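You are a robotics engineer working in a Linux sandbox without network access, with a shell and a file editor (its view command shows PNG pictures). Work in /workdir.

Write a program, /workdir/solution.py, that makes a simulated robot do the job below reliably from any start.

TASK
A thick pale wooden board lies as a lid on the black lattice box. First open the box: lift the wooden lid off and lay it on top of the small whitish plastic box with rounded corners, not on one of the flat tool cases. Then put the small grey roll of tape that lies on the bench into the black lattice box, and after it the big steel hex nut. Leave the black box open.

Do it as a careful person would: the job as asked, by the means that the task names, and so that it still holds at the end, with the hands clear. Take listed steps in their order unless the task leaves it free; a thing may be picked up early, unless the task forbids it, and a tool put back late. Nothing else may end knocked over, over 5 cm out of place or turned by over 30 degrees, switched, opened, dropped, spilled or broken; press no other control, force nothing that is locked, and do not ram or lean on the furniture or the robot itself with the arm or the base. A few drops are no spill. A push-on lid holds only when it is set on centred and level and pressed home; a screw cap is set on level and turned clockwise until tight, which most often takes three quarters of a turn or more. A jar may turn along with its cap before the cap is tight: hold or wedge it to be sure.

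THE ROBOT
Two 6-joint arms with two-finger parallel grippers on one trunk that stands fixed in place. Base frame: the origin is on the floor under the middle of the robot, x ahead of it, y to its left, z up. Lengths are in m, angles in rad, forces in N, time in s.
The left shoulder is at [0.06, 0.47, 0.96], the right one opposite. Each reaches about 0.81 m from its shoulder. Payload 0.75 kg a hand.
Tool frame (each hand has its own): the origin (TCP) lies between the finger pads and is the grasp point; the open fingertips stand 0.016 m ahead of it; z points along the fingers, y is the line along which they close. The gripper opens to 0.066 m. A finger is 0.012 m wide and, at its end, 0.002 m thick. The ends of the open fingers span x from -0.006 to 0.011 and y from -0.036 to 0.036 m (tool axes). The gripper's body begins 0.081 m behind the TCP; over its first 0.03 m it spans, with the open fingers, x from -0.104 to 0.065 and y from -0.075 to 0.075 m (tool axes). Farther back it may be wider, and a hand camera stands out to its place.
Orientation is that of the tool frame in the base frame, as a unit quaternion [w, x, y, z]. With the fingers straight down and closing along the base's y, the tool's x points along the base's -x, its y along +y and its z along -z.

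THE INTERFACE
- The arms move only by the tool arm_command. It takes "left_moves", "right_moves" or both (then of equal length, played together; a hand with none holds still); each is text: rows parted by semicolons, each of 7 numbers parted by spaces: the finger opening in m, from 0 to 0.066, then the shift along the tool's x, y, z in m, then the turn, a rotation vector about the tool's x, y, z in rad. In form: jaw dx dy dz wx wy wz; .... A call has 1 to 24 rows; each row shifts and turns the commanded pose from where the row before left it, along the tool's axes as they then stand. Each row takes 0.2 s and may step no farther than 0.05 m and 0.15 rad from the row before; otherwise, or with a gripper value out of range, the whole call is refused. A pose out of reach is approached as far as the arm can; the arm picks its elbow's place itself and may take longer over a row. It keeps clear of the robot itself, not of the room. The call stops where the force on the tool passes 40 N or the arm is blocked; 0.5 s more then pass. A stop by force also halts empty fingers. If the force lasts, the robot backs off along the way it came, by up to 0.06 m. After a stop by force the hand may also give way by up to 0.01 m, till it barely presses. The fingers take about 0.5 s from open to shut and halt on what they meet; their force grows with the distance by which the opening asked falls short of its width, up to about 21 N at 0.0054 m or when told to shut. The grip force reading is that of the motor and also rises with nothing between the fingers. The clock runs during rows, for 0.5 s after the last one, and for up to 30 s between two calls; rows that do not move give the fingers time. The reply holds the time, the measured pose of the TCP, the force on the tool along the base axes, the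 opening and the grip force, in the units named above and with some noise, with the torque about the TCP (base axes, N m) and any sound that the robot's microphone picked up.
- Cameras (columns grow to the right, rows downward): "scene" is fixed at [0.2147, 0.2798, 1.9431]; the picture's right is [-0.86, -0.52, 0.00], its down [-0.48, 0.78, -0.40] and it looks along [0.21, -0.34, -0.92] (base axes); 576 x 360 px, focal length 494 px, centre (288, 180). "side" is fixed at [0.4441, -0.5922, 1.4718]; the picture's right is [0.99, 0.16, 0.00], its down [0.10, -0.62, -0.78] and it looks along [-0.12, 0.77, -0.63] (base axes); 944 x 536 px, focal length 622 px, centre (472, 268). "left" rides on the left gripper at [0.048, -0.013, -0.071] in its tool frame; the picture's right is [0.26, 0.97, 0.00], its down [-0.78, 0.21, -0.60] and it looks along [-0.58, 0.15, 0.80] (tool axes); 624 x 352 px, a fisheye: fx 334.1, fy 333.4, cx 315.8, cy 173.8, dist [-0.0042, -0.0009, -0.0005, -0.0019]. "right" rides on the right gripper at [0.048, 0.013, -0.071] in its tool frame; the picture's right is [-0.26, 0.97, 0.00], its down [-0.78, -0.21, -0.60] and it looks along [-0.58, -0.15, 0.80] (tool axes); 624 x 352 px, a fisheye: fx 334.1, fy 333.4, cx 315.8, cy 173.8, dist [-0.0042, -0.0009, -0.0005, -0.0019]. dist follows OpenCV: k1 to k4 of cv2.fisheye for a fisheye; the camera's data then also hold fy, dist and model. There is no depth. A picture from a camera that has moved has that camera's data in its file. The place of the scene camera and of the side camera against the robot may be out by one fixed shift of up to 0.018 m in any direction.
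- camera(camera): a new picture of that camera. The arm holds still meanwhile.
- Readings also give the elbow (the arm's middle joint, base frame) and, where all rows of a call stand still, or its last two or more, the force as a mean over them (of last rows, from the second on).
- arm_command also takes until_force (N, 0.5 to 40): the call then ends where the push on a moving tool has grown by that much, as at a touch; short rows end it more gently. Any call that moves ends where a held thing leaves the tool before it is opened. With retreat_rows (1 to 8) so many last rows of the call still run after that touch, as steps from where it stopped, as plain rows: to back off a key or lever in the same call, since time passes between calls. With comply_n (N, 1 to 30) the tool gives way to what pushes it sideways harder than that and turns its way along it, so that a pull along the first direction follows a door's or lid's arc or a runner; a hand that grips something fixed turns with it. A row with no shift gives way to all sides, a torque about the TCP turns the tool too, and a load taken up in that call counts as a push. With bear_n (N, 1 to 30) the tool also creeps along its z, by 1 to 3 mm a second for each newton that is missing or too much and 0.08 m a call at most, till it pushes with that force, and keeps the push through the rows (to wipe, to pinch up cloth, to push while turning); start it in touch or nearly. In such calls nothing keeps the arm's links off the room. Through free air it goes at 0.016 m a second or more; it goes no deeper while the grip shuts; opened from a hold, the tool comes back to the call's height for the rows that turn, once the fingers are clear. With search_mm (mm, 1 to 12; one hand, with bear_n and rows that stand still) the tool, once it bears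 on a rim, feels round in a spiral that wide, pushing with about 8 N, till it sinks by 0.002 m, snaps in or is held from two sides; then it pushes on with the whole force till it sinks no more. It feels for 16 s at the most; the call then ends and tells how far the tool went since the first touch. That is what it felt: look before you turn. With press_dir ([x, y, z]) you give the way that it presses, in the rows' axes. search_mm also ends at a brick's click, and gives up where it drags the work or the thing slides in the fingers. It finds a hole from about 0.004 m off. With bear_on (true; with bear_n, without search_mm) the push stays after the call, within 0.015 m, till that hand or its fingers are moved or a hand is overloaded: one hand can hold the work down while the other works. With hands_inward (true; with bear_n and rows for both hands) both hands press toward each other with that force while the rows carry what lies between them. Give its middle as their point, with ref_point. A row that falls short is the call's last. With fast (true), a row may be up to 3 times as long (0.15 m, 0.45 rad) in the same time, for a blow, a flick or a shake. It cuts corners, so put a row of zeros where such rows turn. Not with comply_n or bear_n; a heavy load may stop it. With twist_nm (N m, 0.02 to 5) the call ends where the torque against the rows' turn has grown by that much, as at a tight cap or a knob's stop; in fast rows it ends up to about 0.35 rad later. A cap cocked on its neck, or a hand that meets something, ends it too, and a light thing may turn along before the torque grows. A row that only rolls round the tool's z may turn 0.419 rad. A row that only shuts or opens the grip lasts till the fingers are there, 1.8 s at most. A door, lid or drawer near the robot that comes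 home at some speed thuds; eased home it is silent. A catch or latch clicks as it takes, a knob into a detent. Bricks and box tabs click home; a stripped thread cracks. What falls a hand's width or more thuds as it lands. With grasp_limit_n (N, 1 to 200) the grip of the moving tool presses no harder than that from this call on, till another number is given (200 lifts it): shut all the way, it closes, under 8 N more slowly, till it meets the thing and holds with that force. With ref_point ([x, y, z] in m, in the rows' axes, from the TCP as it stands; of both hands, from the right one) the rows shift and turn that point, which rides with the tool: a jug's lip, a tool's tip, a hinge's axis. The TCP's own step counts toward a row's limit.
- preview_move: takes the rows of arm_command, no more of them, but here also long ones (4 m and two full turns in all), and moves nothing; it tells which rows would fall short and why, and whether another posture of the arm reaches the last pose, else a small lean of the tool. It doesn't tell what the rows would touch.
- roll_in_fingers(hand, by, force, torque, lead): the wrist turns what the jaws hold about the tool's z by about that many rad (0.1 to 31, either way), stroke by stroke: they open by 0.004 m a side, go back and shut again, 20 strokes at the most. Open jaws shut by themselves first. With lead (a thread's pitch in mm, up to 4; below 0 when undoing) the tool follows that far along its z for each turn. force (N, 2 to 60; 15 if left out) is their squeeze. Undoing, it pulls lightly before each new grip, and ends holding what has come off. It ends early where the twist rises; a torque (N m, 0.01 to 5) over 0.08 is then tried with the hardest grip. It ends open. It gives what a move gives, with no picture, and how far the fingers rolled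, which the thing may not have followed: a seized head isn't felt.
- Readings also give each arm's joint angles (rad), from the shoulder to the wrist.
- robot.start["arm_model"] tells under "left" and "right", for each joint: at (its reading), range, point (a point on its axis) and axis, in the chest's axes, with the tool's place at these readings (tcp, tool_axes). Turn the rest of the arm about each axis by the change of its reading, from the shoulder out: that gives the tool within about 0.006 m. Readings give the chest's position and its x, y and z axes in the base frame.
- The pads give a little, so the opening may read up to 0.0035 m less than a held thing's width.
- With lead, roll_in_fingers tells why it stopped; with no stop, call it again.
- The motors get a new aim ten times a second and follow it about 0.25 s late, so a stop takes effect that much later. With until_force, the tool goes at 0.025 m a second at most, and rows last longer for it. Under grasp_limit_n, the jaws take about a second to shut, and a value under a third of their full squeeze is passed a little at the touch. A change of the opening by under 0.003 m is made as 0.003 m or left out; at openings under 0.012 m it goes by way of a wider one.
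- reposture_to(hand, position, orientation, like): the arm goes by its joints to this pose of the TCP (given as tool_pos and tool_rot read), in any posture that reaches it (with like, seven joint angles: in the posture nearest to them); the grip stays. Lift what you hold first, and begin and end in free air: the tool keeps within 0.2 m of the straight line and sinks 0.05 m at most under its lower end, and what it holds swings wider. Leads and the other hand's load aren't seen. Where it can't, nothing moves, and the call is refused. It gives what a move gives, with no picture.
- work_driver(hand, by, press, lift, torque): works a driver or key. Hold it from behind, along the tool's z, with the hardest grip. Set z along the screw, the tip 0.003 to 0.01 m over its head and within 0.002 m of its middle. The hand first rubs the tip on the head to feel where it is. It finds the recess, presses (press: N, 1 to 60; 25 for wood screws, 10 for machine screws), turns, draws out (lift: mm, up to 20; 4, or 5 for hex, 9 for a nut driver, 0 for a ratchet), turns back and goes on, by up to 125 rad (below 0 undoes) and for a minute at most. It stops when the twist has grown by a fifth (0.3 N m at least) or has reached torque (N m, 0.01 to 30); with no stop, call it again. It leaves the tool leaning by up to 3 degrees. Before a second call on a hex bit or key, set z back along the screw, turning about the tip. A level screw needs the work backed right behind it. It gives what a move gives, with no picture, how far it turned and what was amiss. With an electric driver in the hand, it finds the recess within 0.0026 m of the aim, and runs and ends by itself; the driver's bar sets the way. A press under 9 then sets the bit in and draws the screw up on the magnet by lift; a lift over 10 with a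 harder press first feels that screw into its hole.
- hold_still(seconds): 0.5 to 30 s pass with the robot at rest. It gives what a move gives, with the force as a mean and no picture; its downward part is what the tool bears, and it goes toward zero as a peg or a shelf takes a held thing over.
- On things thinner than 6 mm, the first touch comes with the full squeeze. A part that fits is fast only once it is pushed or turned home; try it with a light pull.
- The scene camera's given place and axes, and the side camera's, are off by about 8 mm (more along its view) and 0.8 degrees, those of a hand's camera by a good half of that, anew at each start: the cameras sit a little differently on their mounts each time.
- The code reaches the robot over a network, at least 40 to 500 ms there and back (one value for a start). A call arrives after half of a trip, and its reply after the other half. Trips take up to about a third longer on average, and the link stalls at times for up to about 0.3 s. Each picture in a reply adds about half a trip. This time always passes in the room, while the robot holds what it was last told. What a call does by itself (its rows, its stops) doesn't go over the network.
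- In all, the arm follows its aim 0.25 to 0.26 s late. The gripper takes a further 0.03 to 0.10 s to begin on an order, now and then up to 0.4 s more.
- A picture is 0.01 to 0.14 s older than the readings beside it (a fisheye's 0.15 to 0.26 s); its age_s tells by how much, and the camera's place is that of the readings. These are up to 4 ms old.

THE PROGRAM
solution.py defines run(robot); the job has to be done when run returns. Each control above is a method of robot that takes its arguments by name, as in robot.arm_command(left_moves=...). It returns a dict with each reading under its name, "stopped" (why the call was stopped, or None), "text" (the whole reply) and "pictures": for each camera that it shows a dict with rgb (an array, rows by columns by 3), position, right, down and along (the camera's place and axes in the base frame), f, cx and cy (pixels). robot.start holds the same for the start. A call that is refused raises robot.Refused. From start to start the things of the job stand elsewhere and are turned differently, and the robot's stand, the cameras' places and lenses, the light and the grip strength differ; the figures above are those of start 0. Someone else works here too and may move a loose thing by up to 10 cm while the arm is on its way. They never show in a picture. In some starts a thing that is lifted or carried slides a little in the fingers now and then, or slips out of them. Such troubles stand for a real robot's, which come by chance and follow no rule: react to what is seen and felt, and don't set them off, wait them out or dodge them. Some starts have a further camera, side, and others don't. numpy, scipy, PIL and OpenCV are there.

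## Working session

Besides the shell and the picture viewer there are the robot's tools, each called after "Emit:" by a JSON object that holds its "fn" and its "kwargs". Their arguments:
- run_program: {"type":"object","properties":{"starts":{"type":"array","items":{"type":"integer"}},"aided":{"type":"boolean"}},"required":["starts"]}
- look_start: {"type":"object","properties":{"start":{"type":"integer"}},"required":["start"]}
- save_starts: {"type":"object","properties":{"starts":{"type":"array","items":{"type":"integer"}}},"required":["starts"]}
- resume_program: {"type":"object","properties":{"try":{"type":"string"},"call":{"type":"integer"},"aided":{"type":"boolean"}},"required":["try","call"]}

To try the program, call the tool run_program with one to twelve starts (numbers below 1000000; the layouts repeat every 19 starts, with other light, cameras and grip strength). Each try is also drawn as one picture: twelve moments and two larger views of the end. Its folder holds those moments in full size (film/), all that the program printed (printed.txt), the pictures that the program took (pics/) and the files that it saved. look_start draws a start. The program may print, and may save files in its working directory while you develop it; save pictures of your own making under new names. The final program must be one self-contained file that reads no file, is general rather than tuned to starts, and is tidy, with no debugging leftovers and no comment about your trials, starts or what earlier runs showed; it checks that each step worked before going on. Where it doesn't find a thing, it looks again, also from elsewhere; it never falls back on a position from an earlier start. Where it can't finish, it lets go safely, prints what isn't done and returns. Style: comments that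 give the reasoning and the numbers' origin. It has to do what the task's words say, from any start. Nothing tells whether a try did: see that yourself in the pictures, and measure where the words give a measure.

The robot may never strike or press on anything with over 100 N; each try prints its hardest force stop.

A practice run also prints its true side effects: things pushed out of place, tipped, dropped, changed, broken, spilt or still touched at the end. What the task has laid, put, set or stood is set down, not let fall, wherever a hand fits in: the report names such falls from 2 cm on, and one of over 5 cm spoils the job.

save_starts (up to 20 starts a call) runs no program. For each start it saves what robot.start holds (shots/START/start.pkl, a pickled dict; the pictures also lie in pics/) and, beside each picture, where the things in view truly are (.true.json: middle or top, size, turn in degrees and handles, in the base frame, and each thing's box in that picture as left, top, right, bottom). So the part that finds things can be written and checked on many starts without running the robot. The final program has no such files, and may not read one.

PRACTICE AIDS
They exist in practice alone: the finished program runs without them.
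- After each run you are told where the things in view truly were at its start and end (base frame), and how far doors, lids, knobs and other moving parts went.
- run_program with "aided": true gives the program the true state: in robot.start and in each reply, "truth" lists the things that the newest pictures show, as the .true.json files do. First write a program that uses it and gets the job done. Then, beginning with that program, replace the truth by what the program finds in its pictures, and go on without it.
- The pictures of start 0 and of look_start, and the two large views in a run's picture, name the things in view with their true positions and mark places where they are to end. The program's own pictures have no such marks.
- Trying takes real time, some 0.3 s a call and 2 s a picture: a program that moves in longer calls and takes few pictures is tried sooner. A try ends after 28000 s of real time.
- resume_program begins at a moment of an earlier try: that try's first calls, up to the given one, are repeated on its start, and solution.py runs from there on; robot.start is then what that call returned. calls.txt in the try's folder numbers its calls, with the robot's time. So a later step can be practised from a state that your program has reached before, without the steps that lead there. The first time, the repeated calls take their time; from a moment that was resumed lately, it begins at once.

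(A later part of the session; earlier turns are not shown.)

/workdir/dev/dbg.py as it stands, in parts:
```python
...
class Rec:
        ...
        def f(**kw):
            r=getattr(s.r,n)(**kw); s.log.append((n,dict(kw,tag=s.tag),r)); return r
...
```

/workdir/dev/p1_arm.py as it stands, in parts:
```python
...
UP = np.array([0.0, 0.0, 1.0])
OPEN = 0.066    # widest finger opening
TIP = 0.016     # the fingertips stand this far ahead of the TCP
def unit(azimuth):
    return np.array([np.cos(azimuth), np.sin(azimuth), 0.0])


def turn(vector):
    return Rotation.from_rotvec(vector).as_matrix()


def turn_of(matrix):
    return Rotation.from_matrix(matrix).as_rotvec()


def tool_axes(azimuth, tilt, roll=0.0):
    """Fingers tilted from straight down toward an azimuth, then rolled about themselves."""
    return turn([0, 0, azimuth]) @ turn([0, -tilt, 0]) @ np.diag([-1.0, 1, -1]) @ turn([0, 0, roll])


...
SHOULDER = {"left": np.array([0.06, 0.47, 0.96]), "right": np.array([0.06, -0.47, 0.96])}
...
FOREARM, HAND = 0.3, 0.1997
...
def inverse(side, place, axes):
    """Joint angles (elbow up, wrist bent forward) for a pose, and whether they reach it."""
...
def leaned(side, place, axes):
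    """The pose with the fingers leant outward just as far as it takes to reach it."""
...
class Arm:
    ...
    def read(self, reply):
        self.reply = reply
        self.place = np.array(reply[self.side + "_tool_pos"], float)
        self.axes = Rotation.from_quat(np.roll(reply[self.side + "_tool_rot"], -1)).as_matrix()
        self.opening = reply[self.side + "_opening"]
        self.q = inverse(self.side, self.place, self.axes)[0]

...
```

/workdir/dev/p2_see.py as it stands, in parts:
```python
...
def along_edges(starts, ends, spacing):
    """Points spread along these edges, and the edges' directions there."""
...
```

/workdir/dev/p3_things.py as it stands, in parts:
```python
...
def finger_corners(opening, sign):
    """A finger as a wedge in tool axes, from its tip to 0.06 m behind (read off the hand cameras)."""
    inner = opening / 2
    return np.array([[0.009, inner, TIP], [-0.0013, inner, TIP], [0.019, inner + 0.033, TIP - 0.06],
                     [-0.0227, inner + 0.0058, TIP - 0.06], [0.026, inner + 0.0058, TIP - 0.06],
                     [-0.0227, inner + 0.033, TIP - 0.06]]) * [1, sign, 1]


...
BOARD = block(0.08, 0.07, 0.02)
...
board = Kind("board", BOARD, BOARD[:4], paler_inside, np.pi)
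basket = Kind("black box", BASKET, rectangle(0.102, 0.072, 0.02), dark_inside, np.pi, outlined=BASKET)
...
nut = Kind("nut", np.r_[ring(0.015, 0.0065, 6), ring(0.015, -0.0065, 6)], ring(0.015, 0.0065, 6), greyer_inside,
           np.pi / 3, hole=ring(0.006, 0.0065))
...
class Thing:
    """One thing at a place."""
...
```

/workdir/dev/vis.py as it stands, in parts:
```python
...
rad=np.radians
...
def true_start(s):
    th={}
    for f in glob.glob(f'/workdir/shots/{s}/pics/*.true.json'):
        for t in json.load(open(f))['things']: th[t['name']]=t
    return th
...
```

View /workdir/dev/m1.png

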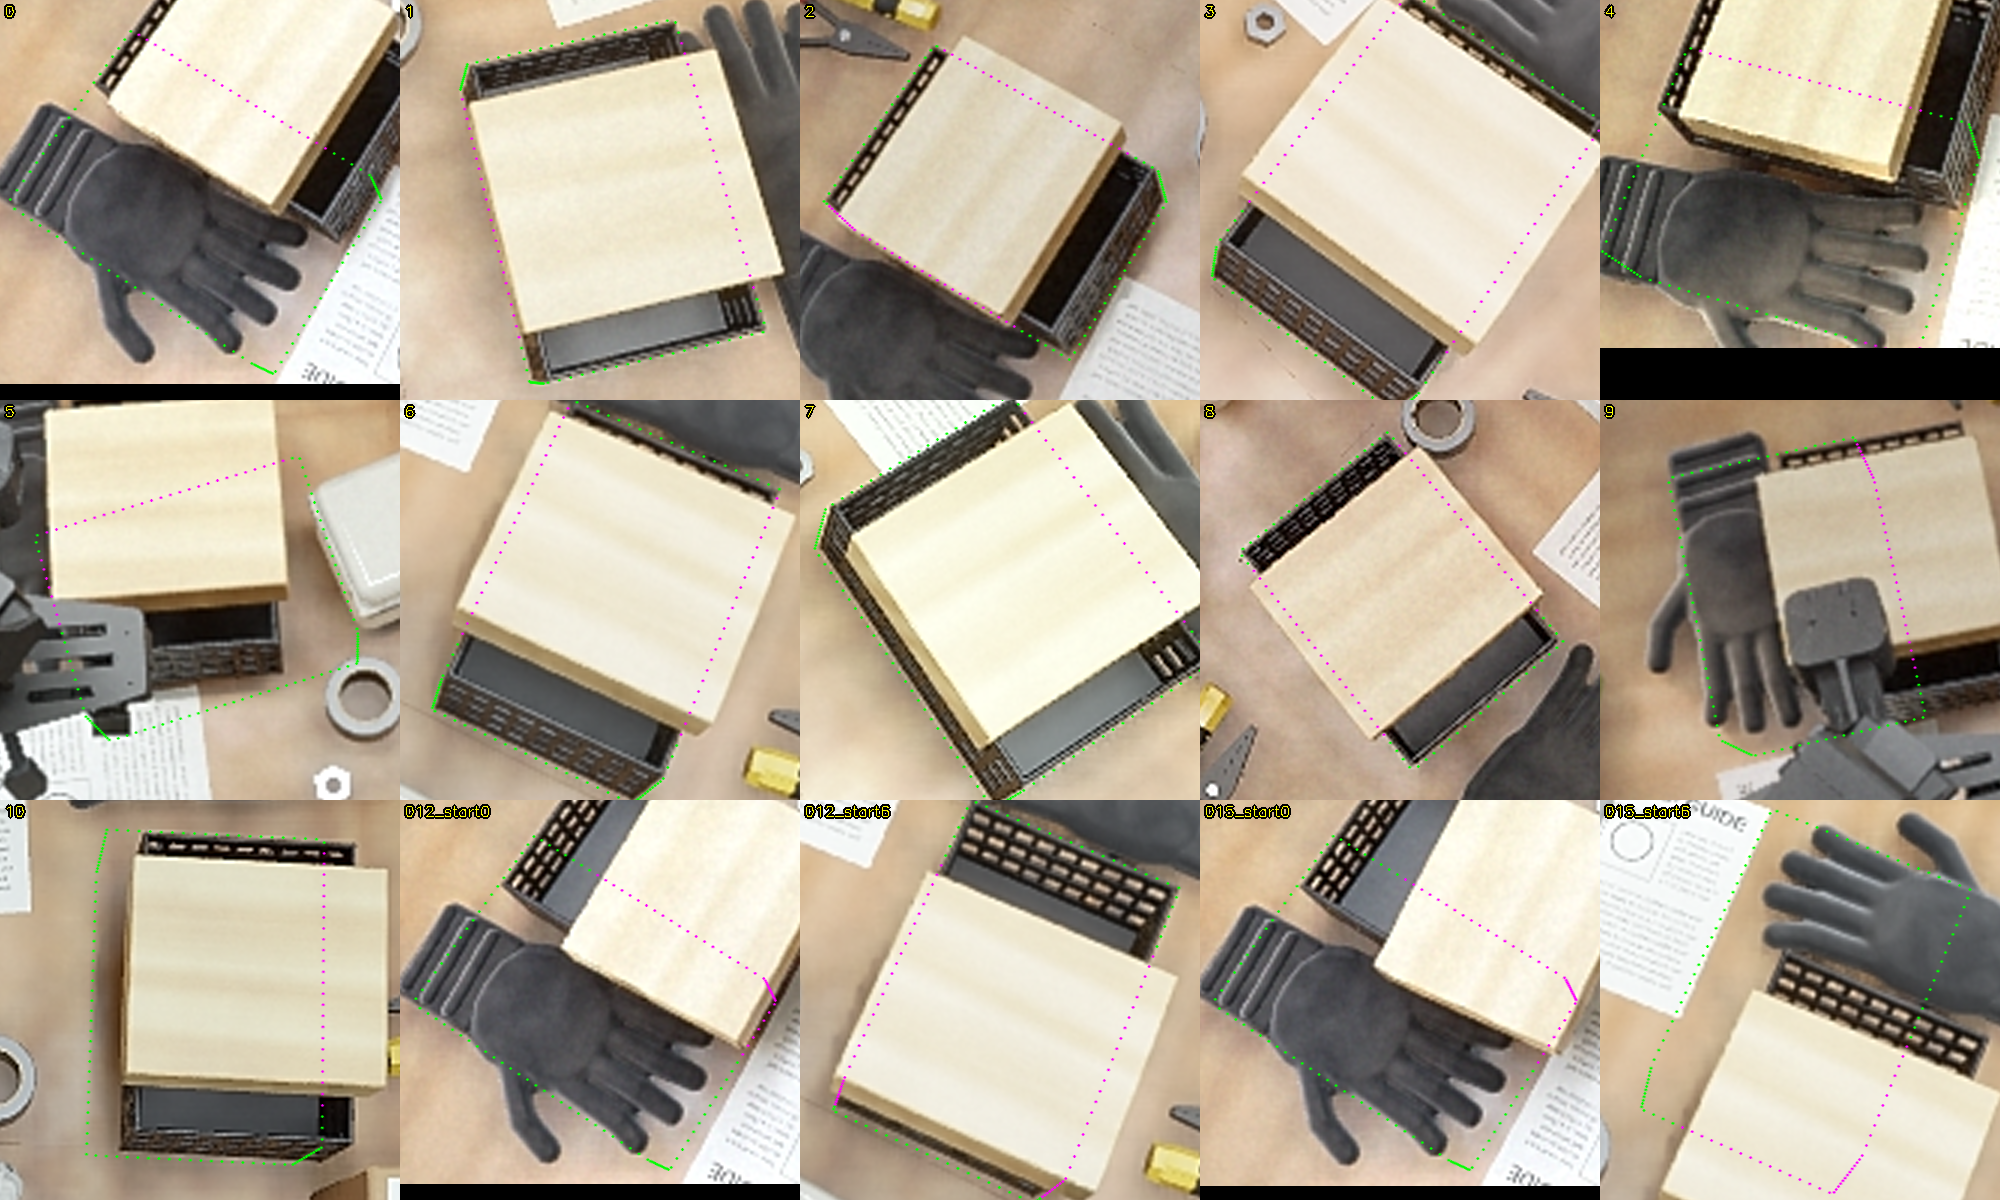

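```bash
cd /workdir/dev; cat > p4_plan.py <<'EOF'


# ---------------------------------------------------------------- room for the hand

def surface(low, high, spacing=0.012):
    """Points over the faces of a box."""
    lines = [np.linspace(a, b, int((b - a) / spacing) + 2) for a, b in zip(low, high)]
    grid = np.stack(np.meshgrid(*lines), -1).reshape(-1, 3)
    return grid[np.any((grid == low) | (grid == high), axis=1)]


# The gripper in tool axes, within the bounds given for it: finger rail, motor and wrist, two cameras.
GRIPPER = np.concatenate([surface([-0.024, -0.075, -0.105], [0.024, 0.075, -0.074]),
                          surface([-0.035, -0.035, -0.22], [0.035, 0.035, -0.105], 0.02),
                          surface([-0.104, -0.025, -0.14], [-0.035, 0.025, -0.085], 0.015),
                          surface([0.024, -0.028, -0.11], [0.065, 0.028, -0.064], 0.015)])
PAD = np.array([0.004, 0.0, 0.0])   # middle of the pads, in tool axes


def fingers(opening):
    corners = [finger_corners(opening, sign) for sign in (1, -1)]
    return np.concatenate([np.linspace(c[tip], c[root], 13) for c in corners
                           for tip, root in ((0, 2), (0, 4), (1, 3), (1, 5))])


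def room(points, boxes):
    """Least distance from the points to the boxes (middle, axes, half size); below 0 inside one."""
    least = 1.0
    for place, axes, half in boxes:
        out = np.abs((points - place) @ axes) - half
        least = min(least, (np.linalg.norm(np.maximum(out, 0), axis=1) + np.minimum(out.max(1), 0)).min())
    return least


def short(value, wanted):
    return max(wanted - value, 0.0)


def solids(*things):
    return [(t.place, t.axes, t.kind.half) for t in things if t is not None]


def walls(box):
    """The four walls of the open black box, which are 0.005 m thick."""
    return [(box.place + box.axes @ (sign * np.array(middle)), box.axes, np.array(half)) for sign in (1, -1)
            for middle, half in (([0.099, 0, 0], [0.004, 0.07, 0.045]), ([0, 0.069, 0], [0.1, 0.004, 0.045]))]


def reaches(side, axes, *places):
    return all(inverse(side, place, axes)[1] for place in places)


def cheapest(options):
    """Of the options (cost, plan), the plan that costs least; None if there is none."""
    return min(options, key=lambda option: option[0], default=(0, None))[1]


# ---------------------------------------------------------------- plans

def plan_push(lid, along, travel):
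    """Pose at which the left hand's open fingers touch the lid's rear face, 0.022 m under its top.

    Two fingertips side by side keep the lid square as they push. They lean away from the shoulder
    as little as the reach allows.
    """
    outward = along if along @ (lid.place - SHOULDER["left"]) > 0 else -along
    for tilt in np.arange(0.15, 0.8, 0.04):
        axes = tool_axes(np.arctan2(outward[1], outward[0]), tilt)
        points = fingers(OPEN) @ axes.T
        level = points[:, 2].min() + 0.022
        place = lid.place - along * (0.07 + (points[points[:, 2] <= level] @ along).max()) + UP * (0.02 - level)
        if reaches("left", axes, place - 0.014 * along + 0.04 * UP, place + travel * along + 0.02 * UP):
            return place, axes
    return None


def pinch_axes(azimuth):
    """Fingers above and below the lid, pointing 6 degrees down so that the rail clears the bench's clutter."""
    return tool_axes(azimuth, np.radians(84), -np.pi / 2)


def plan_pinch(lid, box, others):
    """Pose of the right hand round the lid's overhang, the fingers pointing at the lid's middle.

    The lid's weight prises the fingers apart by the ratio of its lever to the length of pad on it
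    (0.032 m at most), so the tips go in as far as the box under the lid lets them.
    """
    options = []
    for azimuth in np.radians(np.arange(-30, 70, 2)):
        axes, ahead = pinch_axes(azimuth), unit(azimuth)
        edge = (board.half[:2] / np.maximum(np.abs(ahead @ lid.axes)[:2], 1e-6)).min()
        for lever in np.arange(0.041, edge - 0.02, 0.002):
            place = lid.place - (lever + TIP) * ahead - axes @ PAD
            if room(place + fingers(OPEN) @ axes.T, solids(box)) > 0.008:
                break
        else:
            continue
        if not reaches("right", axes, place, place - 0.075 * ahead, place + 0.1 * UP):
            continue
        hand = np.r_[GRIPPER, fingers(OPEN)] @ axes.T
        clear = min(room(place + GRIPPER @ axes.T, solids(lid, box)),
                    *(room(place - back * ahead + hand, solids(*others)) for back in (0, 0.04, 0.075)))
        stretch = np.linalg.norm(place - HAND * axes[:, 2] - SHOULDER["right"])
        options.append((lever / min(edge - lever, 0.032) + 100 * short(clear, 0.012) + 10 * short(0.56, stretch)
                        + 0.2 * abs(azimuth), (place, axes)))
    return cheapest(options)


def plan_laying(hold, stand, box, smalls):
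    """Pose of the right hand that lays the lid (hold: its pose in tool axes) on the white box.

    The lower finger has to stay beside the white box, which may keep the lid a little off its
    middle; the lid's own middle must stay well within the flat of the top, 0.104 by 0.074 m.
    Tall cartons fill the right end of the bench and may stand as near as 0.095 m to the white box.
    The lid is also kept from overhanging the black box and the small things, to leave room there.
    """
    cartons = [(np.array([0.57, min(stand.place[1] - 0.093, -0.265) - 0.2, 0.91]), np.eye(3), np.array([0.3, 0.2, 0.1]))]
    columns = [(t.place, t.axes, t.kind.half + 0.2 * UP) for t in (box, *smalls) if t is not None]
    outline = along_edges(BOARD[:4], np.roll(BOARD[:4], -1, 0), 0.01)[0] @ hold.axes.T + hold.place
    options = []
    for azimuth in np.radians(np.arange(-44, 45, 4)):
        axes = pinch_axes(azimuth)
        centred = stand.place + (stand.kind.half[2] + board.half[2]) * UP - axes @ hold.place
        if not reaches("right", axes, centred, centred - 0.09 * unit(azimuth), centred + 0.1 * UP):
            continue
        lid, tips, body = outline @ axes.T, fingers(OPEN) @ axes.T, GRIPPER[::2] @ axes.T
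        for back in np.arange(-0.008, 0.037, 0.004):
            for aside in np.arange(-0.02, 0.021, 0.005):
                shift = aside * unit(azimuth + np.pi / 2) - back * unit(azimuth)
                place = centred + shift
                margin = ([0.052, 0.037] - np.abs(shift @ stand.axes)[:2]).min()
                options.append((np.linalg.norm(shift) + 3 * short(margin, 0.022)
                                + 3 * short(room(place + tips, solids(stand)), 0.002)
                                + 3 * short(room(place + np.r_[lid, body], cartons), 0.004)
                                + 3 * short(room(place + body, solids(box, *smalls)), 0.008)
                                + 0.5 * short(room(place + lid, columns), 0.025), (place, axes)))
    return cheapest(options)


def grip_axes(closing, tilt):
    """Fingers that close along a level direction, tilted about it."""
    return turn(tilt * closing) @ np.c_[np.cross(closing, -UP), closing, -UP]


def plan_grip(thing, boxes, cluttered):
    """Pose of the left hand on the tape (by its wall) or the nut (across two flats), and the opening.

    The choice is for room round the hand on its way in, an upright hand, and bare bench under
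    the fingers; cluttered(points) tells what share of some places is not bare.
    """
    if thing.kind is tape:
        # The wall is 0.01 m thick at a radius of 0.025 m; the tips go 0.023 m down it.
        opening, depth, tilts = 0.032, 0.005, np.radians([0, 10, -10, 20, -20, 30, -30])
        spots = [(thing.place + side * 0.025 * unit(a), unit(a)) for a in np.arange(24) * np.pi / 12 for side in (1, -1)]
    else:
        opening, depth, tilts = 0.05, 0.004, np.radians([0, 10, -10, 20, -20, 30, -30, 40, -40, 50, -50])
        spots = [(thing.place, unit(thing.yaw + np.pi / 6 + k * np.pi / 3)) for k in range(6)]
    hand = np.r_[GRIPPER, fingers(opening)]
    options = []
    for spot, closing in spots:
        litter = cluttered(spot + np.outer([-0.7, -0.5, 0.5, 0.7], opening * closing))
        for tilt in tilts:
            # The tips end this deep under the thing's middle; a tilted tip has a lower corner.
            ahead = (depth - 0.004 * abs(np.sin(tilt))) / np.cos(tilt)
            level = grip_axes(closing, tilt)
            axes = leaned("left", spot - (TIP - ahead) * level[:, 2] + 0.01 * UP, level)[1]
            lean = np.linalg.norm(turn_of(axes @ level.T))
            place = spot - axes @ (PAD + (TIP - ahead) * UP)
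            q, reached = inverse("left", place, axes)
            if reached and lean < 0.2:
                clear = min(room(place - back * axes[:, 2] + hand @ axes.T, boxes) for back in (0, 0.03, 0.06, 0.1))
                options.append((3 * short(clear, 0.008) + short(clear, 0.02) + 0.012 * abs(tilt) + 0.06 * lean
                                + 0.006 * short(1.6, abs(q[5])) + 0.008 * litter, (place, axes, opening)))
    return cheapest(options)


def plan_setting(hold, gripped, opening, box, boxes):
    """Pose of the left hand that stands what it holds on the floor of the black box.

    The hand keeps the tilt that it gripped with where there is room, so that the thing lands flat.
    """
    hand = np.r_[GRIPPER, fingers(opening), hold.corners()]
    floor = box.place[2] - basket.half[2] + 0.004
    slant = turn_of(Rotation.align_vectors([-UP], [gripped[:, 2]])[0].as_matrix())
    options = []
    for spin in np.arange(12) * np.pi / 6:
        for righted in (0, 0.5, 1) if np.linalg.norm(slant) > 0.2 else (0,):
            for spot in [(x, y, 0) for x in (-0.05, -0.025, 0, 0.025, 0.05) for y in (-0.015, 0, 0.015)]:
                middle = box.place + box.axes @ spot
                upright = turn([0, 0, spin]) @ turn(righted * slant) @ gripped
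                axes = leaned("left", middle - upright @ hold.place, upright)[1]
                place = middle - axes @ hold.place
                place[2] = floor - (hold.corners() @ axes.T)[:, 2].min()
                q, reached = inverse("left", place, axes)
                if reached:
                    clear = room(place + hand @ axes.T, walls(box) + boxes)
                    askew = np.arccos(min((axes @ hold.axes)[2, 2], 1))
                    # The tape goes toward one end, which leaves the other for the nut.
                    options.append((3 * short(clear, 0.008) + short(clear, 0.016) + 0.02 * askew + 0.003 * abs(q[5])
                                    - (hold.kind is tape) * 0.15 * abs(spot[0]), (place, axes)))
    return cheapest(options)
EOF
cat > t13.py <<'EOF'
exec(open('/workdir/dev/vis.py').read()); exec(open('/workdir/dev/p4_plan.py').read())
import time
deg=np.degrees
def az(A): return deg(np.arctan2(A[1,2],A[0,2]))
def tl(A): return deg(np.arccos(-A[2,2]))
for s in (map(int,sys.argv[1:]) if sys.argv[1:] else range(19)):
    T=true_start(s); g=lambda n,k,d=0: Thing(k,T[n]['centre'],rad(T[n]['yaw'])+d)
    lid,box,st,tp,nt=g('shelf board',board),g('plastic basket',basket),g('screw assortment box',white),g('tape roll',tape),g('hex nut',nut,np.pi/6)
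    rag=[(np.array(T['bundled rag']['centre']),np.eye(3),np.array([.048,.035,.017]))]
    cart=[(np.array([tp.place[0]+.045,tp.place[1]-.45,.91]),turn([0,0,rad(2)]),np.array([.1,.13,.1]))]
    u=box.axes[:,0]*(1 if box.axes[:,0]@unit(.6)<0 else -1); t0=time.time()
    P=plan_push(lid,u,.073); o='%2d push tilt %2.0f'%(s,tl(P[1]))
    lid=Thing(board,lid.place+.073*u,lid.yaw); p,A=plan_pinch(lid,box,[st,tp,nt]); hold=Thing(board,A.T@(lid.place-p),A.T@lid.axes)
    H=np.r_[GRIPPER,fingers(OPEN)]; f=unit(rad(az(A))); edge=(board.half[:2]/np.abs(f@lid.axes)[:2]).min(); r=hold.place[2]-TIP
    o+=' | pinch az %2.0f r %2.0f d %2.0f cl %2.0f'%(az(A),r*1e3,(edge-r)*1e3,1e3*room(p+H@A.T,solids(st,tp)+rag))
    p,A=plan_laying(hold,st,box,[tp,nt]); lid=Thing(board,p+A@hold.place,A@hold.axes); lid=Thing(board,lid.place,lid.yaw); L=lid.place+surface(-board.half,board.half)@lid.axes.T
    o+=' | lay az %3.0f off %3.0f %3.0f fin %2.0f cart %3.0f %3.0f bask %3.0f rag %2.0f'%(az(A),*((lid.place-st.place)@st.axes)[:2]*1e3,1e3*room(p+H@A.T,solids(st)),1e3*room(L,cart),1e3*min(room(p-b*A[:,2]+H@A.T,cart) for b in(0,.06)),1e3*room(L,solids(box)),1e3*room(p+H@A.T,rag+solids(tp)))
    inside=[]
    for t,oth in((tp,[nt]),(nt,[])):
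        B=solids(lid,st,box,*oth); p,A,op=plan_grip(t,B,lambda pts:float(room(pts,rag)<.003)); Hh=np.r_[GRIPPER,fingers(op)]
        o+=' | %s tilt %2.0f q6 %4.1f cl %2.0f'%(t.kind.name,tl(A),inverse('left',p,A)[0][5],1e3*room(p+Hh@A.T,B+rag))
        hold=Thing(t.kind,A.T@(t.place-p),A.T@t.axes); p,A=plan_setting(hold,A,op,box,solids(lid,*inside)); n=Thing(t.kind,p+A@hold.place,A@hold.axes)
        o+=' set %3.0f ask %2.0f cl %2.0f'%(((n.place-box.place)@box.axes)[0]*1e3,deg(np.arccos(min(n.axes[2,2],1))),1e3*room(p+Hh@A.T,walls(box)+solids(lid,*inside))); inside.append(Thing(t.kind,n.place,0))
    print(o,'%.1fs'%(time.time()-t0))
EOF
python t13.py
```

```text
 0 push tilt 36 | pinch az 18 r 41 d 33 cl 55 | lay az   8 off  24  -3 fin  3 cart  12  32 bask 189 rag 70 | tape tilt  0 q6 -0.5 cl -3 set  25 ask  0 cl 20 | nut tilt 20 q6 -1.0 cl -11 set -50 ask 10 cl  5 1.3s
 1 push tilt 22 | pinch az 22 r 41 d 35 cl 21 | lay az   4 off  24   0 fin  4 cart   6  42 bask 172 rag 66 | tape tilt  0 q6 -0.5 cl -3 set  50 ask  0 cl 16 | nut tilt  0 q6  1.6 cl 30 set -25 ask  0 cl  7 1.1s
 2 push tilt 20 | pinch az 18 r 41 d 33 cl 55 | lay az -44 off   4  11 fin  1 cart   5 127 bask 175 rag  9 | tape tilt  0 q6  0.5 cl 25 set  50 ask  0 cl 16 | nut tilt  0 q6  1.3 cl  0 set -25 ask  0 cl  5 1.1s
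 3 push tilt  9 | pinch az 56 r 53 d 48 cl -3 | lay az -32 off   0   0 fin  3 cart  18 133 bask  90 rag  9 | tape tilt  0 q6  0.5 cl 30 set  50 ask  0 cl 11 | nut tilt 10 q6  1.6 cl 21 set -25 ask  2 cl  4 1.1s
 4 push tilt 36 | pinch az 18 r 41 d 33 cl 55 | lay az   8 off   1  -8 fin  2 cart 181 180 bask  21 rag  9 | tape tilt  0 q6  0.6 cl 27 set -50 ask  0 cl 16 | nut tilt  0 q6  0.9 cl 25 set  25 ask  5 cl  3 0.9s
 5 push tilt 25 | pinch az 28 r 41 d 39 cl 32 | lay az  20 off  -0   8 fin  2 cart 180 139 bask  22 rag  9 | tape tilt 20 q6  1.6 cl 21 set -50 ask 10 cl 18 | nut tilt  0 q6  1.2 cl 32 set  25 ask  0 cl  6 1.1s
 6 push tilt 13 | pinch az 40 r 61 d 41 cl -2 | lay az -32 off   0   0 fin  3 cart  53 177 bask  36 rag  9 | tape tilt  0 q6  0.6 cl 20 set -50 ask  2 cl 16 | nut tilt  0 q6 -1.6 cl 54 set   0 ask  2 cl  3 1.1s
 7 push tilt 25 | pinch az 28 r 41 d 39 cl 32 | lay az  -4 off   0  -8 fin  2 cart  20  77 bask 148 rag 40 | tape tilt  0 q6  0.6 cl 27 set  50 ask  0 cl 16 | nut tilt 10 q6 -1.7 cl 22 set   0 ask  0 cl  2 1.1s
 8 push tilt 20 | pinch az 42 r 49 d 44 cl  9 | lay az -44 off  -1   4 fin  2 cart  27 142 bask 107 rag  9 | tape tilt  0 q6 -0.9 cl 20 set  50 ask  0 cl 15 | nut tilt  0 q6  1.1 cl  3 set -25 ask 14 cl  1 1.1s
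 9 push tilt 25 | pinch az 28 r 41 d 39 cl 32 | lay az  -4 off  -0   8 fin  2 cart 172 229 bask  -0 rag  9 | tape tilt 30 q6 -1.5 cl 21 set -25 ask 30 cl 15 | nut tilt  0 q6  1.1 cl 30 set  50 ask  2 cl  5 1.2s
10 push tilt 27 | pinch az 40 r 55 d 50 cl -2 | lay az   0 off  -9  14 fin  2 cart   7  57 bask  67 rag 61 | tape tilt  0 q6  0.6 cl 30 set  50 ask  9 cl  9 | nut tilt  0 q6  0.7 cl 69 set   0 ask 14 cl -1 1.2s
11 push tilt 25 | pinch az 28 r 41 d 39 cl 32 | lay az   4 off  -0  -8 fin  2 cart 156 192 bask  18 rag  9 | tape tilt 30 q6 -0.9 cl  1 set  50 ask 15 cl  8 | nut tilt  0 q6  0.7 cl 28 set -25 ask  0 cl  3 1.2s
12 push tilt 11 | pinch az 24 r 41 d 36 cl 41 | lay az  -4 off  -0  -8 fin  2 cart 132 188 bask  38 rag  9 | tape tilt 20 q6  1.5 cl 24 set  50 ask 10 cl 17 | nut tilt 10 q6 -0.9 cl 22 set   0 ask  0 cl  2 1.2s
13 push tilt 25 | pinch az 28 r 41 d 39 cl 32 | lay az   4 off   0  -8 fin  2 cart  74 107 bask 101 rag 13 | tape tilt  0 q6  0.6 cl 20 set  50 ask  0 cl 16 | nut tilt  0 q6  0.3 cl 38 set -25 ask  0 cl  4 1.0s
14 push tilt 11 | pinch az 24 r 41 d 36 cl 41 | lay az  -4 off   1   8 fin  2 cart  23  82 bask 150 rag 45 | tape tilt  0 q6 -1.5 cl 23 set -50 ask  0 cl 16 | nut tilt  0 q6  0.9 cl 32 set  25 ask  0 cl  5 1.1sTraceback (most recent call last):
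  File "/workdir/dev/t13.py", line 12, in <module>
    P=plan_push(lid,u,.073); o='%2d push tilt %2.0f'%(s,tl(P[1]))
                                                           ~^^^
TypeError: 'NoneType' object is not subscriptable
```

```bash
cd /workdir/dev; python - <<'EOF'
import cv2,glob,numpy as np
a=cv2.imread('../runs/012_start0/pics/030_side.png'); b=cv2.imread('../runs/012_start0/pics/045_side.png'); c=cv2.imread('../runs/012_start0/pics/053_side.png')
ims=[cv2.resize(i[y:y+260,x:x+330],None,fx=2,fy=2,interpolation=cv2.INTER_CUBIC) for i,x,y in((a,260,160),(b,300,140),(c,260,276))]
cv2.imwrite('m2.png',np.hstack([cv2.LUT(i,(255*(np.arange(256)/255)**.7).astype(np.uint8)) for i in ims]))
EOF
```

```text
(no output)
```

View /workdir/dev/m2.png

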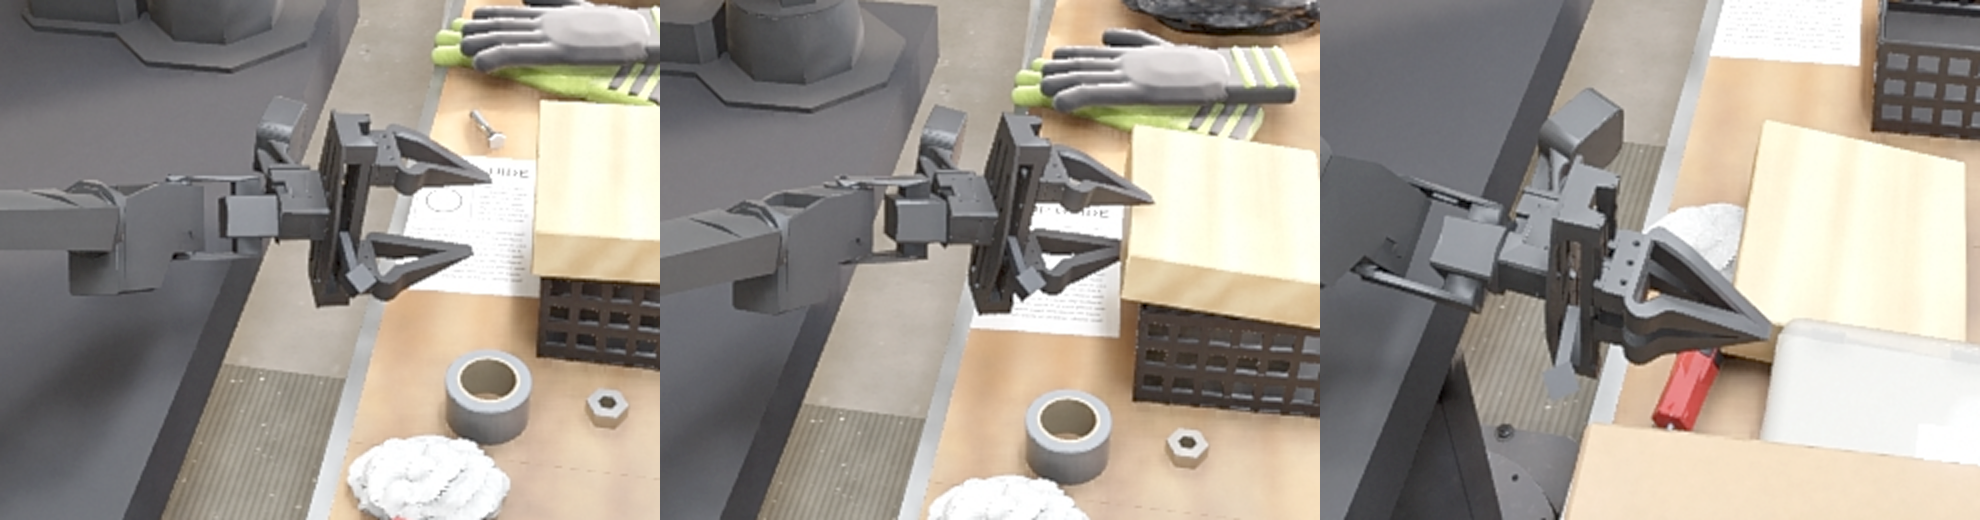

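```bash
cd /workdir/dev; python - <<'EOF'
s=open('p4_plan.py').read()
def rep(a,b,n=1):
    global s
    assert s.count(a)>=1,a
    s=s.replace(a,b)
i=s.index('# The gripper in tool axes'); j=s.index('def room(')
s=s[:i]+'''# The right gripper in tool axes, within the bounds given for it: finger rail, motor and wrist, the
# big camera and the small one. The left gripper is its mirror image.
RIGHT_BODY = np.concatenate([surface([-0.022, -0.075, -0.105], [0.022, 0.075, -0.078]),
                             surface([-0.035, -0.035, -0.22], [0.035, 0.035, -0.105], 0.025),
                             surface([-0.104, -0.025, -0.14], [-0.06, 0.025, -0.083], 0.015),
                             surface([-0.06, -0.015, -0.13], [-0.022, 0.015, -0.1], 0.015),
                             surface([0.03, 0.002, -0.09], [0.065, 0.024, -0.066])])
LEFT_BODY = RIGHT_BODY * [1, -1, 1]
PAD = np.array([0.004, 0.0, 0.0])   # middle of the pads, in tool axes


def finger(opening, sign, count=13):
    corners = finger_corners(opening, sign)
    return np.concatenate([np.linspace(corners[tip], corners[root], count)
                           for tip, root in ((0, 2), (0, 4), (1, 3), (1, 5))])


def fingers(opening):
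    return np.r_[finger(opening, 1), finger(opening, -1)]


'''+s[j:]
i=s.index('def plan_push('); j=s.index('def pinch_axes(')
s=s[:i]+'''def plan_push(lid, along, travel):
    """Pose at which both open fingers of the left hand touch the lid's rear edge, to push it along.

    Two contacts side by side keep the lid square. A steep finger hooks best, so the hand leans
    no more than the reach asks for, and is turned so that both fingers still touch at once.
    """
    outward = along * np.sign(along @ (lid.place - SHOULDER["left"]))
    pair = [finger(OPEN, sign, 61) for sign in (1, -1)]
    options = []
    for tilt in np.arange(0.15, 0.75, 0.04):
        for lean in np.arange(-0.2, 0.21, 0.05):
            axes = turn(lean * along) @ tool_axes(np.arctan2(outward[1], outward[0]), tilt)
            top = 0.02 + np.mean([(points @ axes[2]).min() for points in pair])     # tips 0.02 m under the top
            for _ in range(3):
                touches = [max((p for p in points @ axes.T if p[2] <= top), key=lambda p: p @ along) for points in pair]
                line = touches[0] - touches[1]
                axes = turn(UP * np.arctan(line @ along / (line @ np.cross(UP, along)))) @ axes
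            place = lid.place - board.half[1] * along + board.half[2] * UP - np.mean(touches, 0)
            place[2] = lid.place[2] + board.half[2] - top
            if reaches("left", axes, place - 0.011 * along, place + travel * along):
                clear = room(place + LEFT_BODY @ axes.T, solids(lid))
                options.append((tilt + 0.8 * abs(lean) + 20 * short(clear, 0.008), (place, axes)))
    return cheapest(options)


'''+s[j:]
rep('GRIPPER[::2]','RIGHT_BODY'); 
i=s.index('def plan_grip(')
s=s[:i].replace('GRIPPER','RIGHT_BODY')+s[i:].replace('GRIPPER','LEFT_BODY')
rep('''+ 0.5 * short(room(place + lid, columns), 0.025), (place, axes)))''','''+ 3 * short(room(place + lid, columns[:1]), 0.012)
                                + 0.4 * short(room(place + lid, columns), 0.025), (place, axes)))''')
i=s.index('def grip_axes('); j=s.index('def plan_setting(')
s=s[:i]+'''def plan_grip(thing, boxes, cluttered):
    """Pose of the left hand on the tape (by its wall) or the nut (across two flats), and the opening.

    The choice is for room round the hand on its way in, an upright hand, and bare bench under
    the fingers; cluttered(points) tells what share of some places is not bare.
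    """
    if thing.kind is tape:
        # The wall is 0.01 m thick at a radius of 0.025 m; the tips go 0.023 m down it.
        opening, depth, tilts = 0.032, 0.005, np.radians(np.arange(-30, 31, 10))
        spots = [(thing.place + side * 0.025 * unit(a), unit(a), 0) for a in np.arange(18) * np.pi / 9 for side in (1, -1)]
    else:
        # Pads that meet the flats a little askew turn the nut square as they shut.
        opening, depth, tilts = 0.046, 0.004, np.radians(np.arange(-50, 51, 10))
        spots = [(thing.place, unit(thing.yaw + np.pi / 6 + k * np.pi / 3 + askew), askew)
                 for k in range(6) for askew in (-0.25, 0, 0.25)]
    hand = np.r_[LEFT_BODY, fingers(opening)]
    swept = np.concatenate([hand - back * UP for back in (0, 0.03, 0.06, 0.1)])
    options = []
    for spot, closing, askew in spots:
        litter = cluttered(spot + np.outer([-1.1, -0.8, -0.5, 0.5, 0.8, 1.1], opening * closing))
        for tilt in tilts:
            for lean in (-0.16, 0, 0.16):
                axes = turn(tilt * closing) @ np.c_[np.cross(closing, -UP), closing, -UP] @ turn([lean, 0, 0])
                # The tips end this far beyond the thing's middle; a tilted tip has a lower corner.
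                ahead = (depth - 0.004 * abs(np.sin(tilt)) - 0.012 * abs(lean)) / np.cos(tilt)
                place = spot - axes @ (PAD + (TIP - ahead) * UP)
                q, reached = inverse("left", place + 0.01 * UP, axes)
                if reached:
                    clear = room(place + swept @ axes.T, boxes)
                    options.append((3 * short(clear, 0.007) + 0.7 * short(clear, 0.02) + 0.012 * abs(tilt) + 0.05 * abs(lean)
                                    + 0.03 * abs(askew) + 0.006 * short(1.6, abs(q[5])) + 0.012 * litter,
                                    (place, axes, opening)))
    return cheapest(options)


'''+s[j:]
open('p4_plan.py','w').write(s)
s=open('t13.py').read()
rep("H=np.r_[GRIPPER","H=np.r_[RIGHT_BODY"); rep("Hh=np.r_[GRIPPER","Hh=np.r_[LEFT_BODY")
rep("o='%2d push tilt %2.0f'%(s,tl(P[1]))","o='%2d push tilt %2.0f lean %2.0f cl %2.0f'%(s,tl(P[1]),deg(P[1][2,1]),1e3*room(P[0]+LEFT_BODY@P[1].T,solids(lid)))")
rep("float(room(pts,rag)<.003)","np.mean([room(q[None],rag)<.003 for q in pts])")
open('t13.py','w').write(s)
EOF
python t13.py
```

```text
 0 push tilt 25 lean -6 cl 31 | pinch az 18 r 41 d 33 cl 55 | lay az   8 off  24  -3 fin  3 cart  12  32 bask 189 rag 69 | tape tilt  0 q6 -1.5 cl 21 set -50 ask  0 cl 15 | nut tilt 41 q6  1.7 cl -14 set  25 ask 45 cl  9 1.6s
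 1 push tilt 13 lean -3 cl 47 | pinch az 22 r 41 d 35 cl 24 | lay az   4 off  24   0 fin  4 cart   6  43 bask 172 rag 65 | tape tilt  0 q6 -1.1 cl 21 set -50 ask  0 cl 18 | nut tilt  0 q6  1.6 cl 31 set  50 ask  0 cl  9 1.6s
 2 push tilt 12 lean -6 cl 50 | pinch az 18 r 41 d 33 cl 55 | lay az -44 off   4  11 fin  1 cart   5 127 bask 175 rag 10 | tape tilt  0 q6  0.5 cl 25 set  50 ask  0 cl 20 | nut tilt  0 q6  0.3 cl 28 set -25 ask  0 cl  7 1.4s
 3 push tilt  9 lean -0 cl 74 | pinch az 56 r 53 d 48 cl -3 | lay az -32 off   0   0 fin  3 cart  18 135 bask  90 rag 10 | tape tilt  0 q6  0.5 cl 30 set  50 ask  0 cl 13 | nut tilt 10 q6  1.6 cl 29 set -25 ask  2 cl  5 1.7s
 4 push tilt 25 lean -6 cl 31 | pinch az 18 r 41 d 33 cl 55 | lay az   8 off   1  -8 fin  2 cart 181 182 bask  21 rag 10 | tape tilt  0 q6  0.6 cl 28 set -50 ask  0 cl 20 | nut tilt  0 q6  0.9 cl 27 set  25 ask  5 cl  5 1.4s
 5 push tilt 18 lean -3 cl 41 | pinch az 28 r 41 d 39 cl 36 | lay az  20 off  -0   8 fin  2 cart 180 144 bask  22 rag 10 | tape tilt 20 q6  1.7 cl 24 set -50 ask 10 cl 16 | nut tilt  0 q6  1.2 cl 33 set  25 ask  0 cl  8 1.6s
 6 push tilt  9 lean  3 cl 73 | pinch az 38 r 65 d 34 cl  3 | lay az -32 off   0   0 fin  7 cart  51 181 bask  35 rag 10 | tape tilt  0 q6  0.6 cl 20 set -50 ask  2 cl 17 | nut tilt  0 q6 -1.6 cl 54 set   0 ask  5 cl  2 1.6s
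 7 push tilt 18 lean -3 cl 41 | pinch az 28 r 41 d 39 cl 36 | lay az  -4 off   0  -8 fin  2 cart  20  77 bask 148 rag 42 | tape tilt  0 q6  0.6 cl 30 set  50 ask  0 cl 20 | nut tilt 10 q6 -1.7 cl 21 set -25 ask  0 cl  5 1.6s
 8 push tilt 10 lean  6 cl 69 | pinch az 42 r 49 d 44 cl 10 | lay az -44 off  -1   4 fin  2 cart  27 142 bask 107 rag 10 | tape tilt  0 q6 -1.1 cl 18 set  50 ask  0 cl 17 | nut tilt  0 q6  1.1 cl  4 set -25 ask  9 cl  2 1.6s
 9 push tilt 18 lean -3 cl 41 | pinch az 28 r 41 d 39 cl 36 | lay az   4 off -12  10 fin  3 cart 163 199 bask  10 rag 10 | tape tilt 20 q6  1.7 cl 24 set -50 ask 10 cl 16 | nut tilt  0 q6  1.1 cl 31 set  25 ask  0 cl  8 1.6s
10 push tilt 12 lean  9 cl 65 | pinch az 36 r 61 d 41 cl  2 | lay az   8 off  -6   9 fin  3 cart   6  32 bask  86 rag 67 | tape tilt  0 q6  0.6 cl 30 set  50 ask  9 cl 12 | nut tilt  0 q6  0.7 cl 67 set -50 ask 21 cl  2 1.7s
11 push tilt 18 lean -3 cl 41 | pinch az 28 r 41 d 39 cl 36 | lay az   4 off  -0  -8 fin  2 cart 156 192 bask  18 rag 10 | tape tilt 20 q6  1.7 cl 24 set -50 ask 10 cl 16 | nut tilt  0 q6  0.7 cl 29 set  50 ask  2 cl  6 1.6s
12 push tilt  9 lean  0 cl 53 | pinch az 24 r 41 d 36 cl 45 | lay az  -4 off  -0  -8 fin  2 cart 132 189 bask  38 rag 10 | tape tilt 20 q6  1.6 cl 24 set  50 ask 10 cl 15 | nut tilt 10 q6 -0.9 cl 21 set -50 ask  0 cl  6 1.8s
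13 push tilt 18 lean -3 cl 41 | pinch az 28 r 41 d 39 cl 36 | lay az   4 off   0  -8 fin  2 cart  74 107 bask 101 rag 15 | tape tilt  0 q6  0.6 cl 20 set  50 ask  0 cl 20 | nut tilt  0 q6  0.3 cl 37 set -25 ask  0 cl  7 1.5s
14 push tilt  9 lean  0 cl 53 | pinch az 24 r 41 d 36 cl 45 | lay az  -4 off   1   8 fin  2 cart  23  84 bask 150 rag 46 | tape tilt  0 q6 -1.5 cl 21 set -50 ask  0 cl 15 | nut tilt  0 q6  0.9 cl 33 set  25 ask  0 cl  7 1.7s
15 push tilt 40 lean -11 cl  9 | pinch az 18 r 41 d 33 cl 55 | lay az -36 off  24  -2 fin  3 cart   5 127 bask 167 rag 10 | tape tilt  0 q6  1.0 cl 27 set -50 ask  2 cl 14 | nut tilt 10 q6  1.3 cl 26 set  25 ask 28 cl  4 1.4s
16 push tilt  9 lean  0 cl 53 | pinch az 24 r 41 d 36 cl 45 | lay az  12 off -24  -7 fin  3 cart 112 115 bask  79 rag 10 | tape tilt 20 q6 -1.5 cl 26 set -50 ask 20 cl 19 | nut tilt 51 q6  1.2 cl -10 set  50 ask 51 cl  9 1.9s
17 push tilt  9 lean  0 cl 53 | pinch az 24 r 41 d 36 cl 45 | lay az -24 off -23   8 fin  2 cart   5 112 bask 164 rag 14 | tape tilt  0 q6  0.5 cl 30 set  50 ask  0 cl 20 | nut tilt  0 q6  1.4 cl 37 set -25 ask  0 cl  8 1.6s
18 push tilt 12 lean -6 cl 50 | pinch az 18 r 41 d 33 cl 55 | lay az  -4 off  -1   8 fin  2 cart  68 122 bask 108 rag 10 | tape tilt  0 q6  0.5 cl 22 set  50 ask  0 cl 20 | nut tilt  0 q6  1.6 cl 39 set -25 ask  0 cl  9 1.6s
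```

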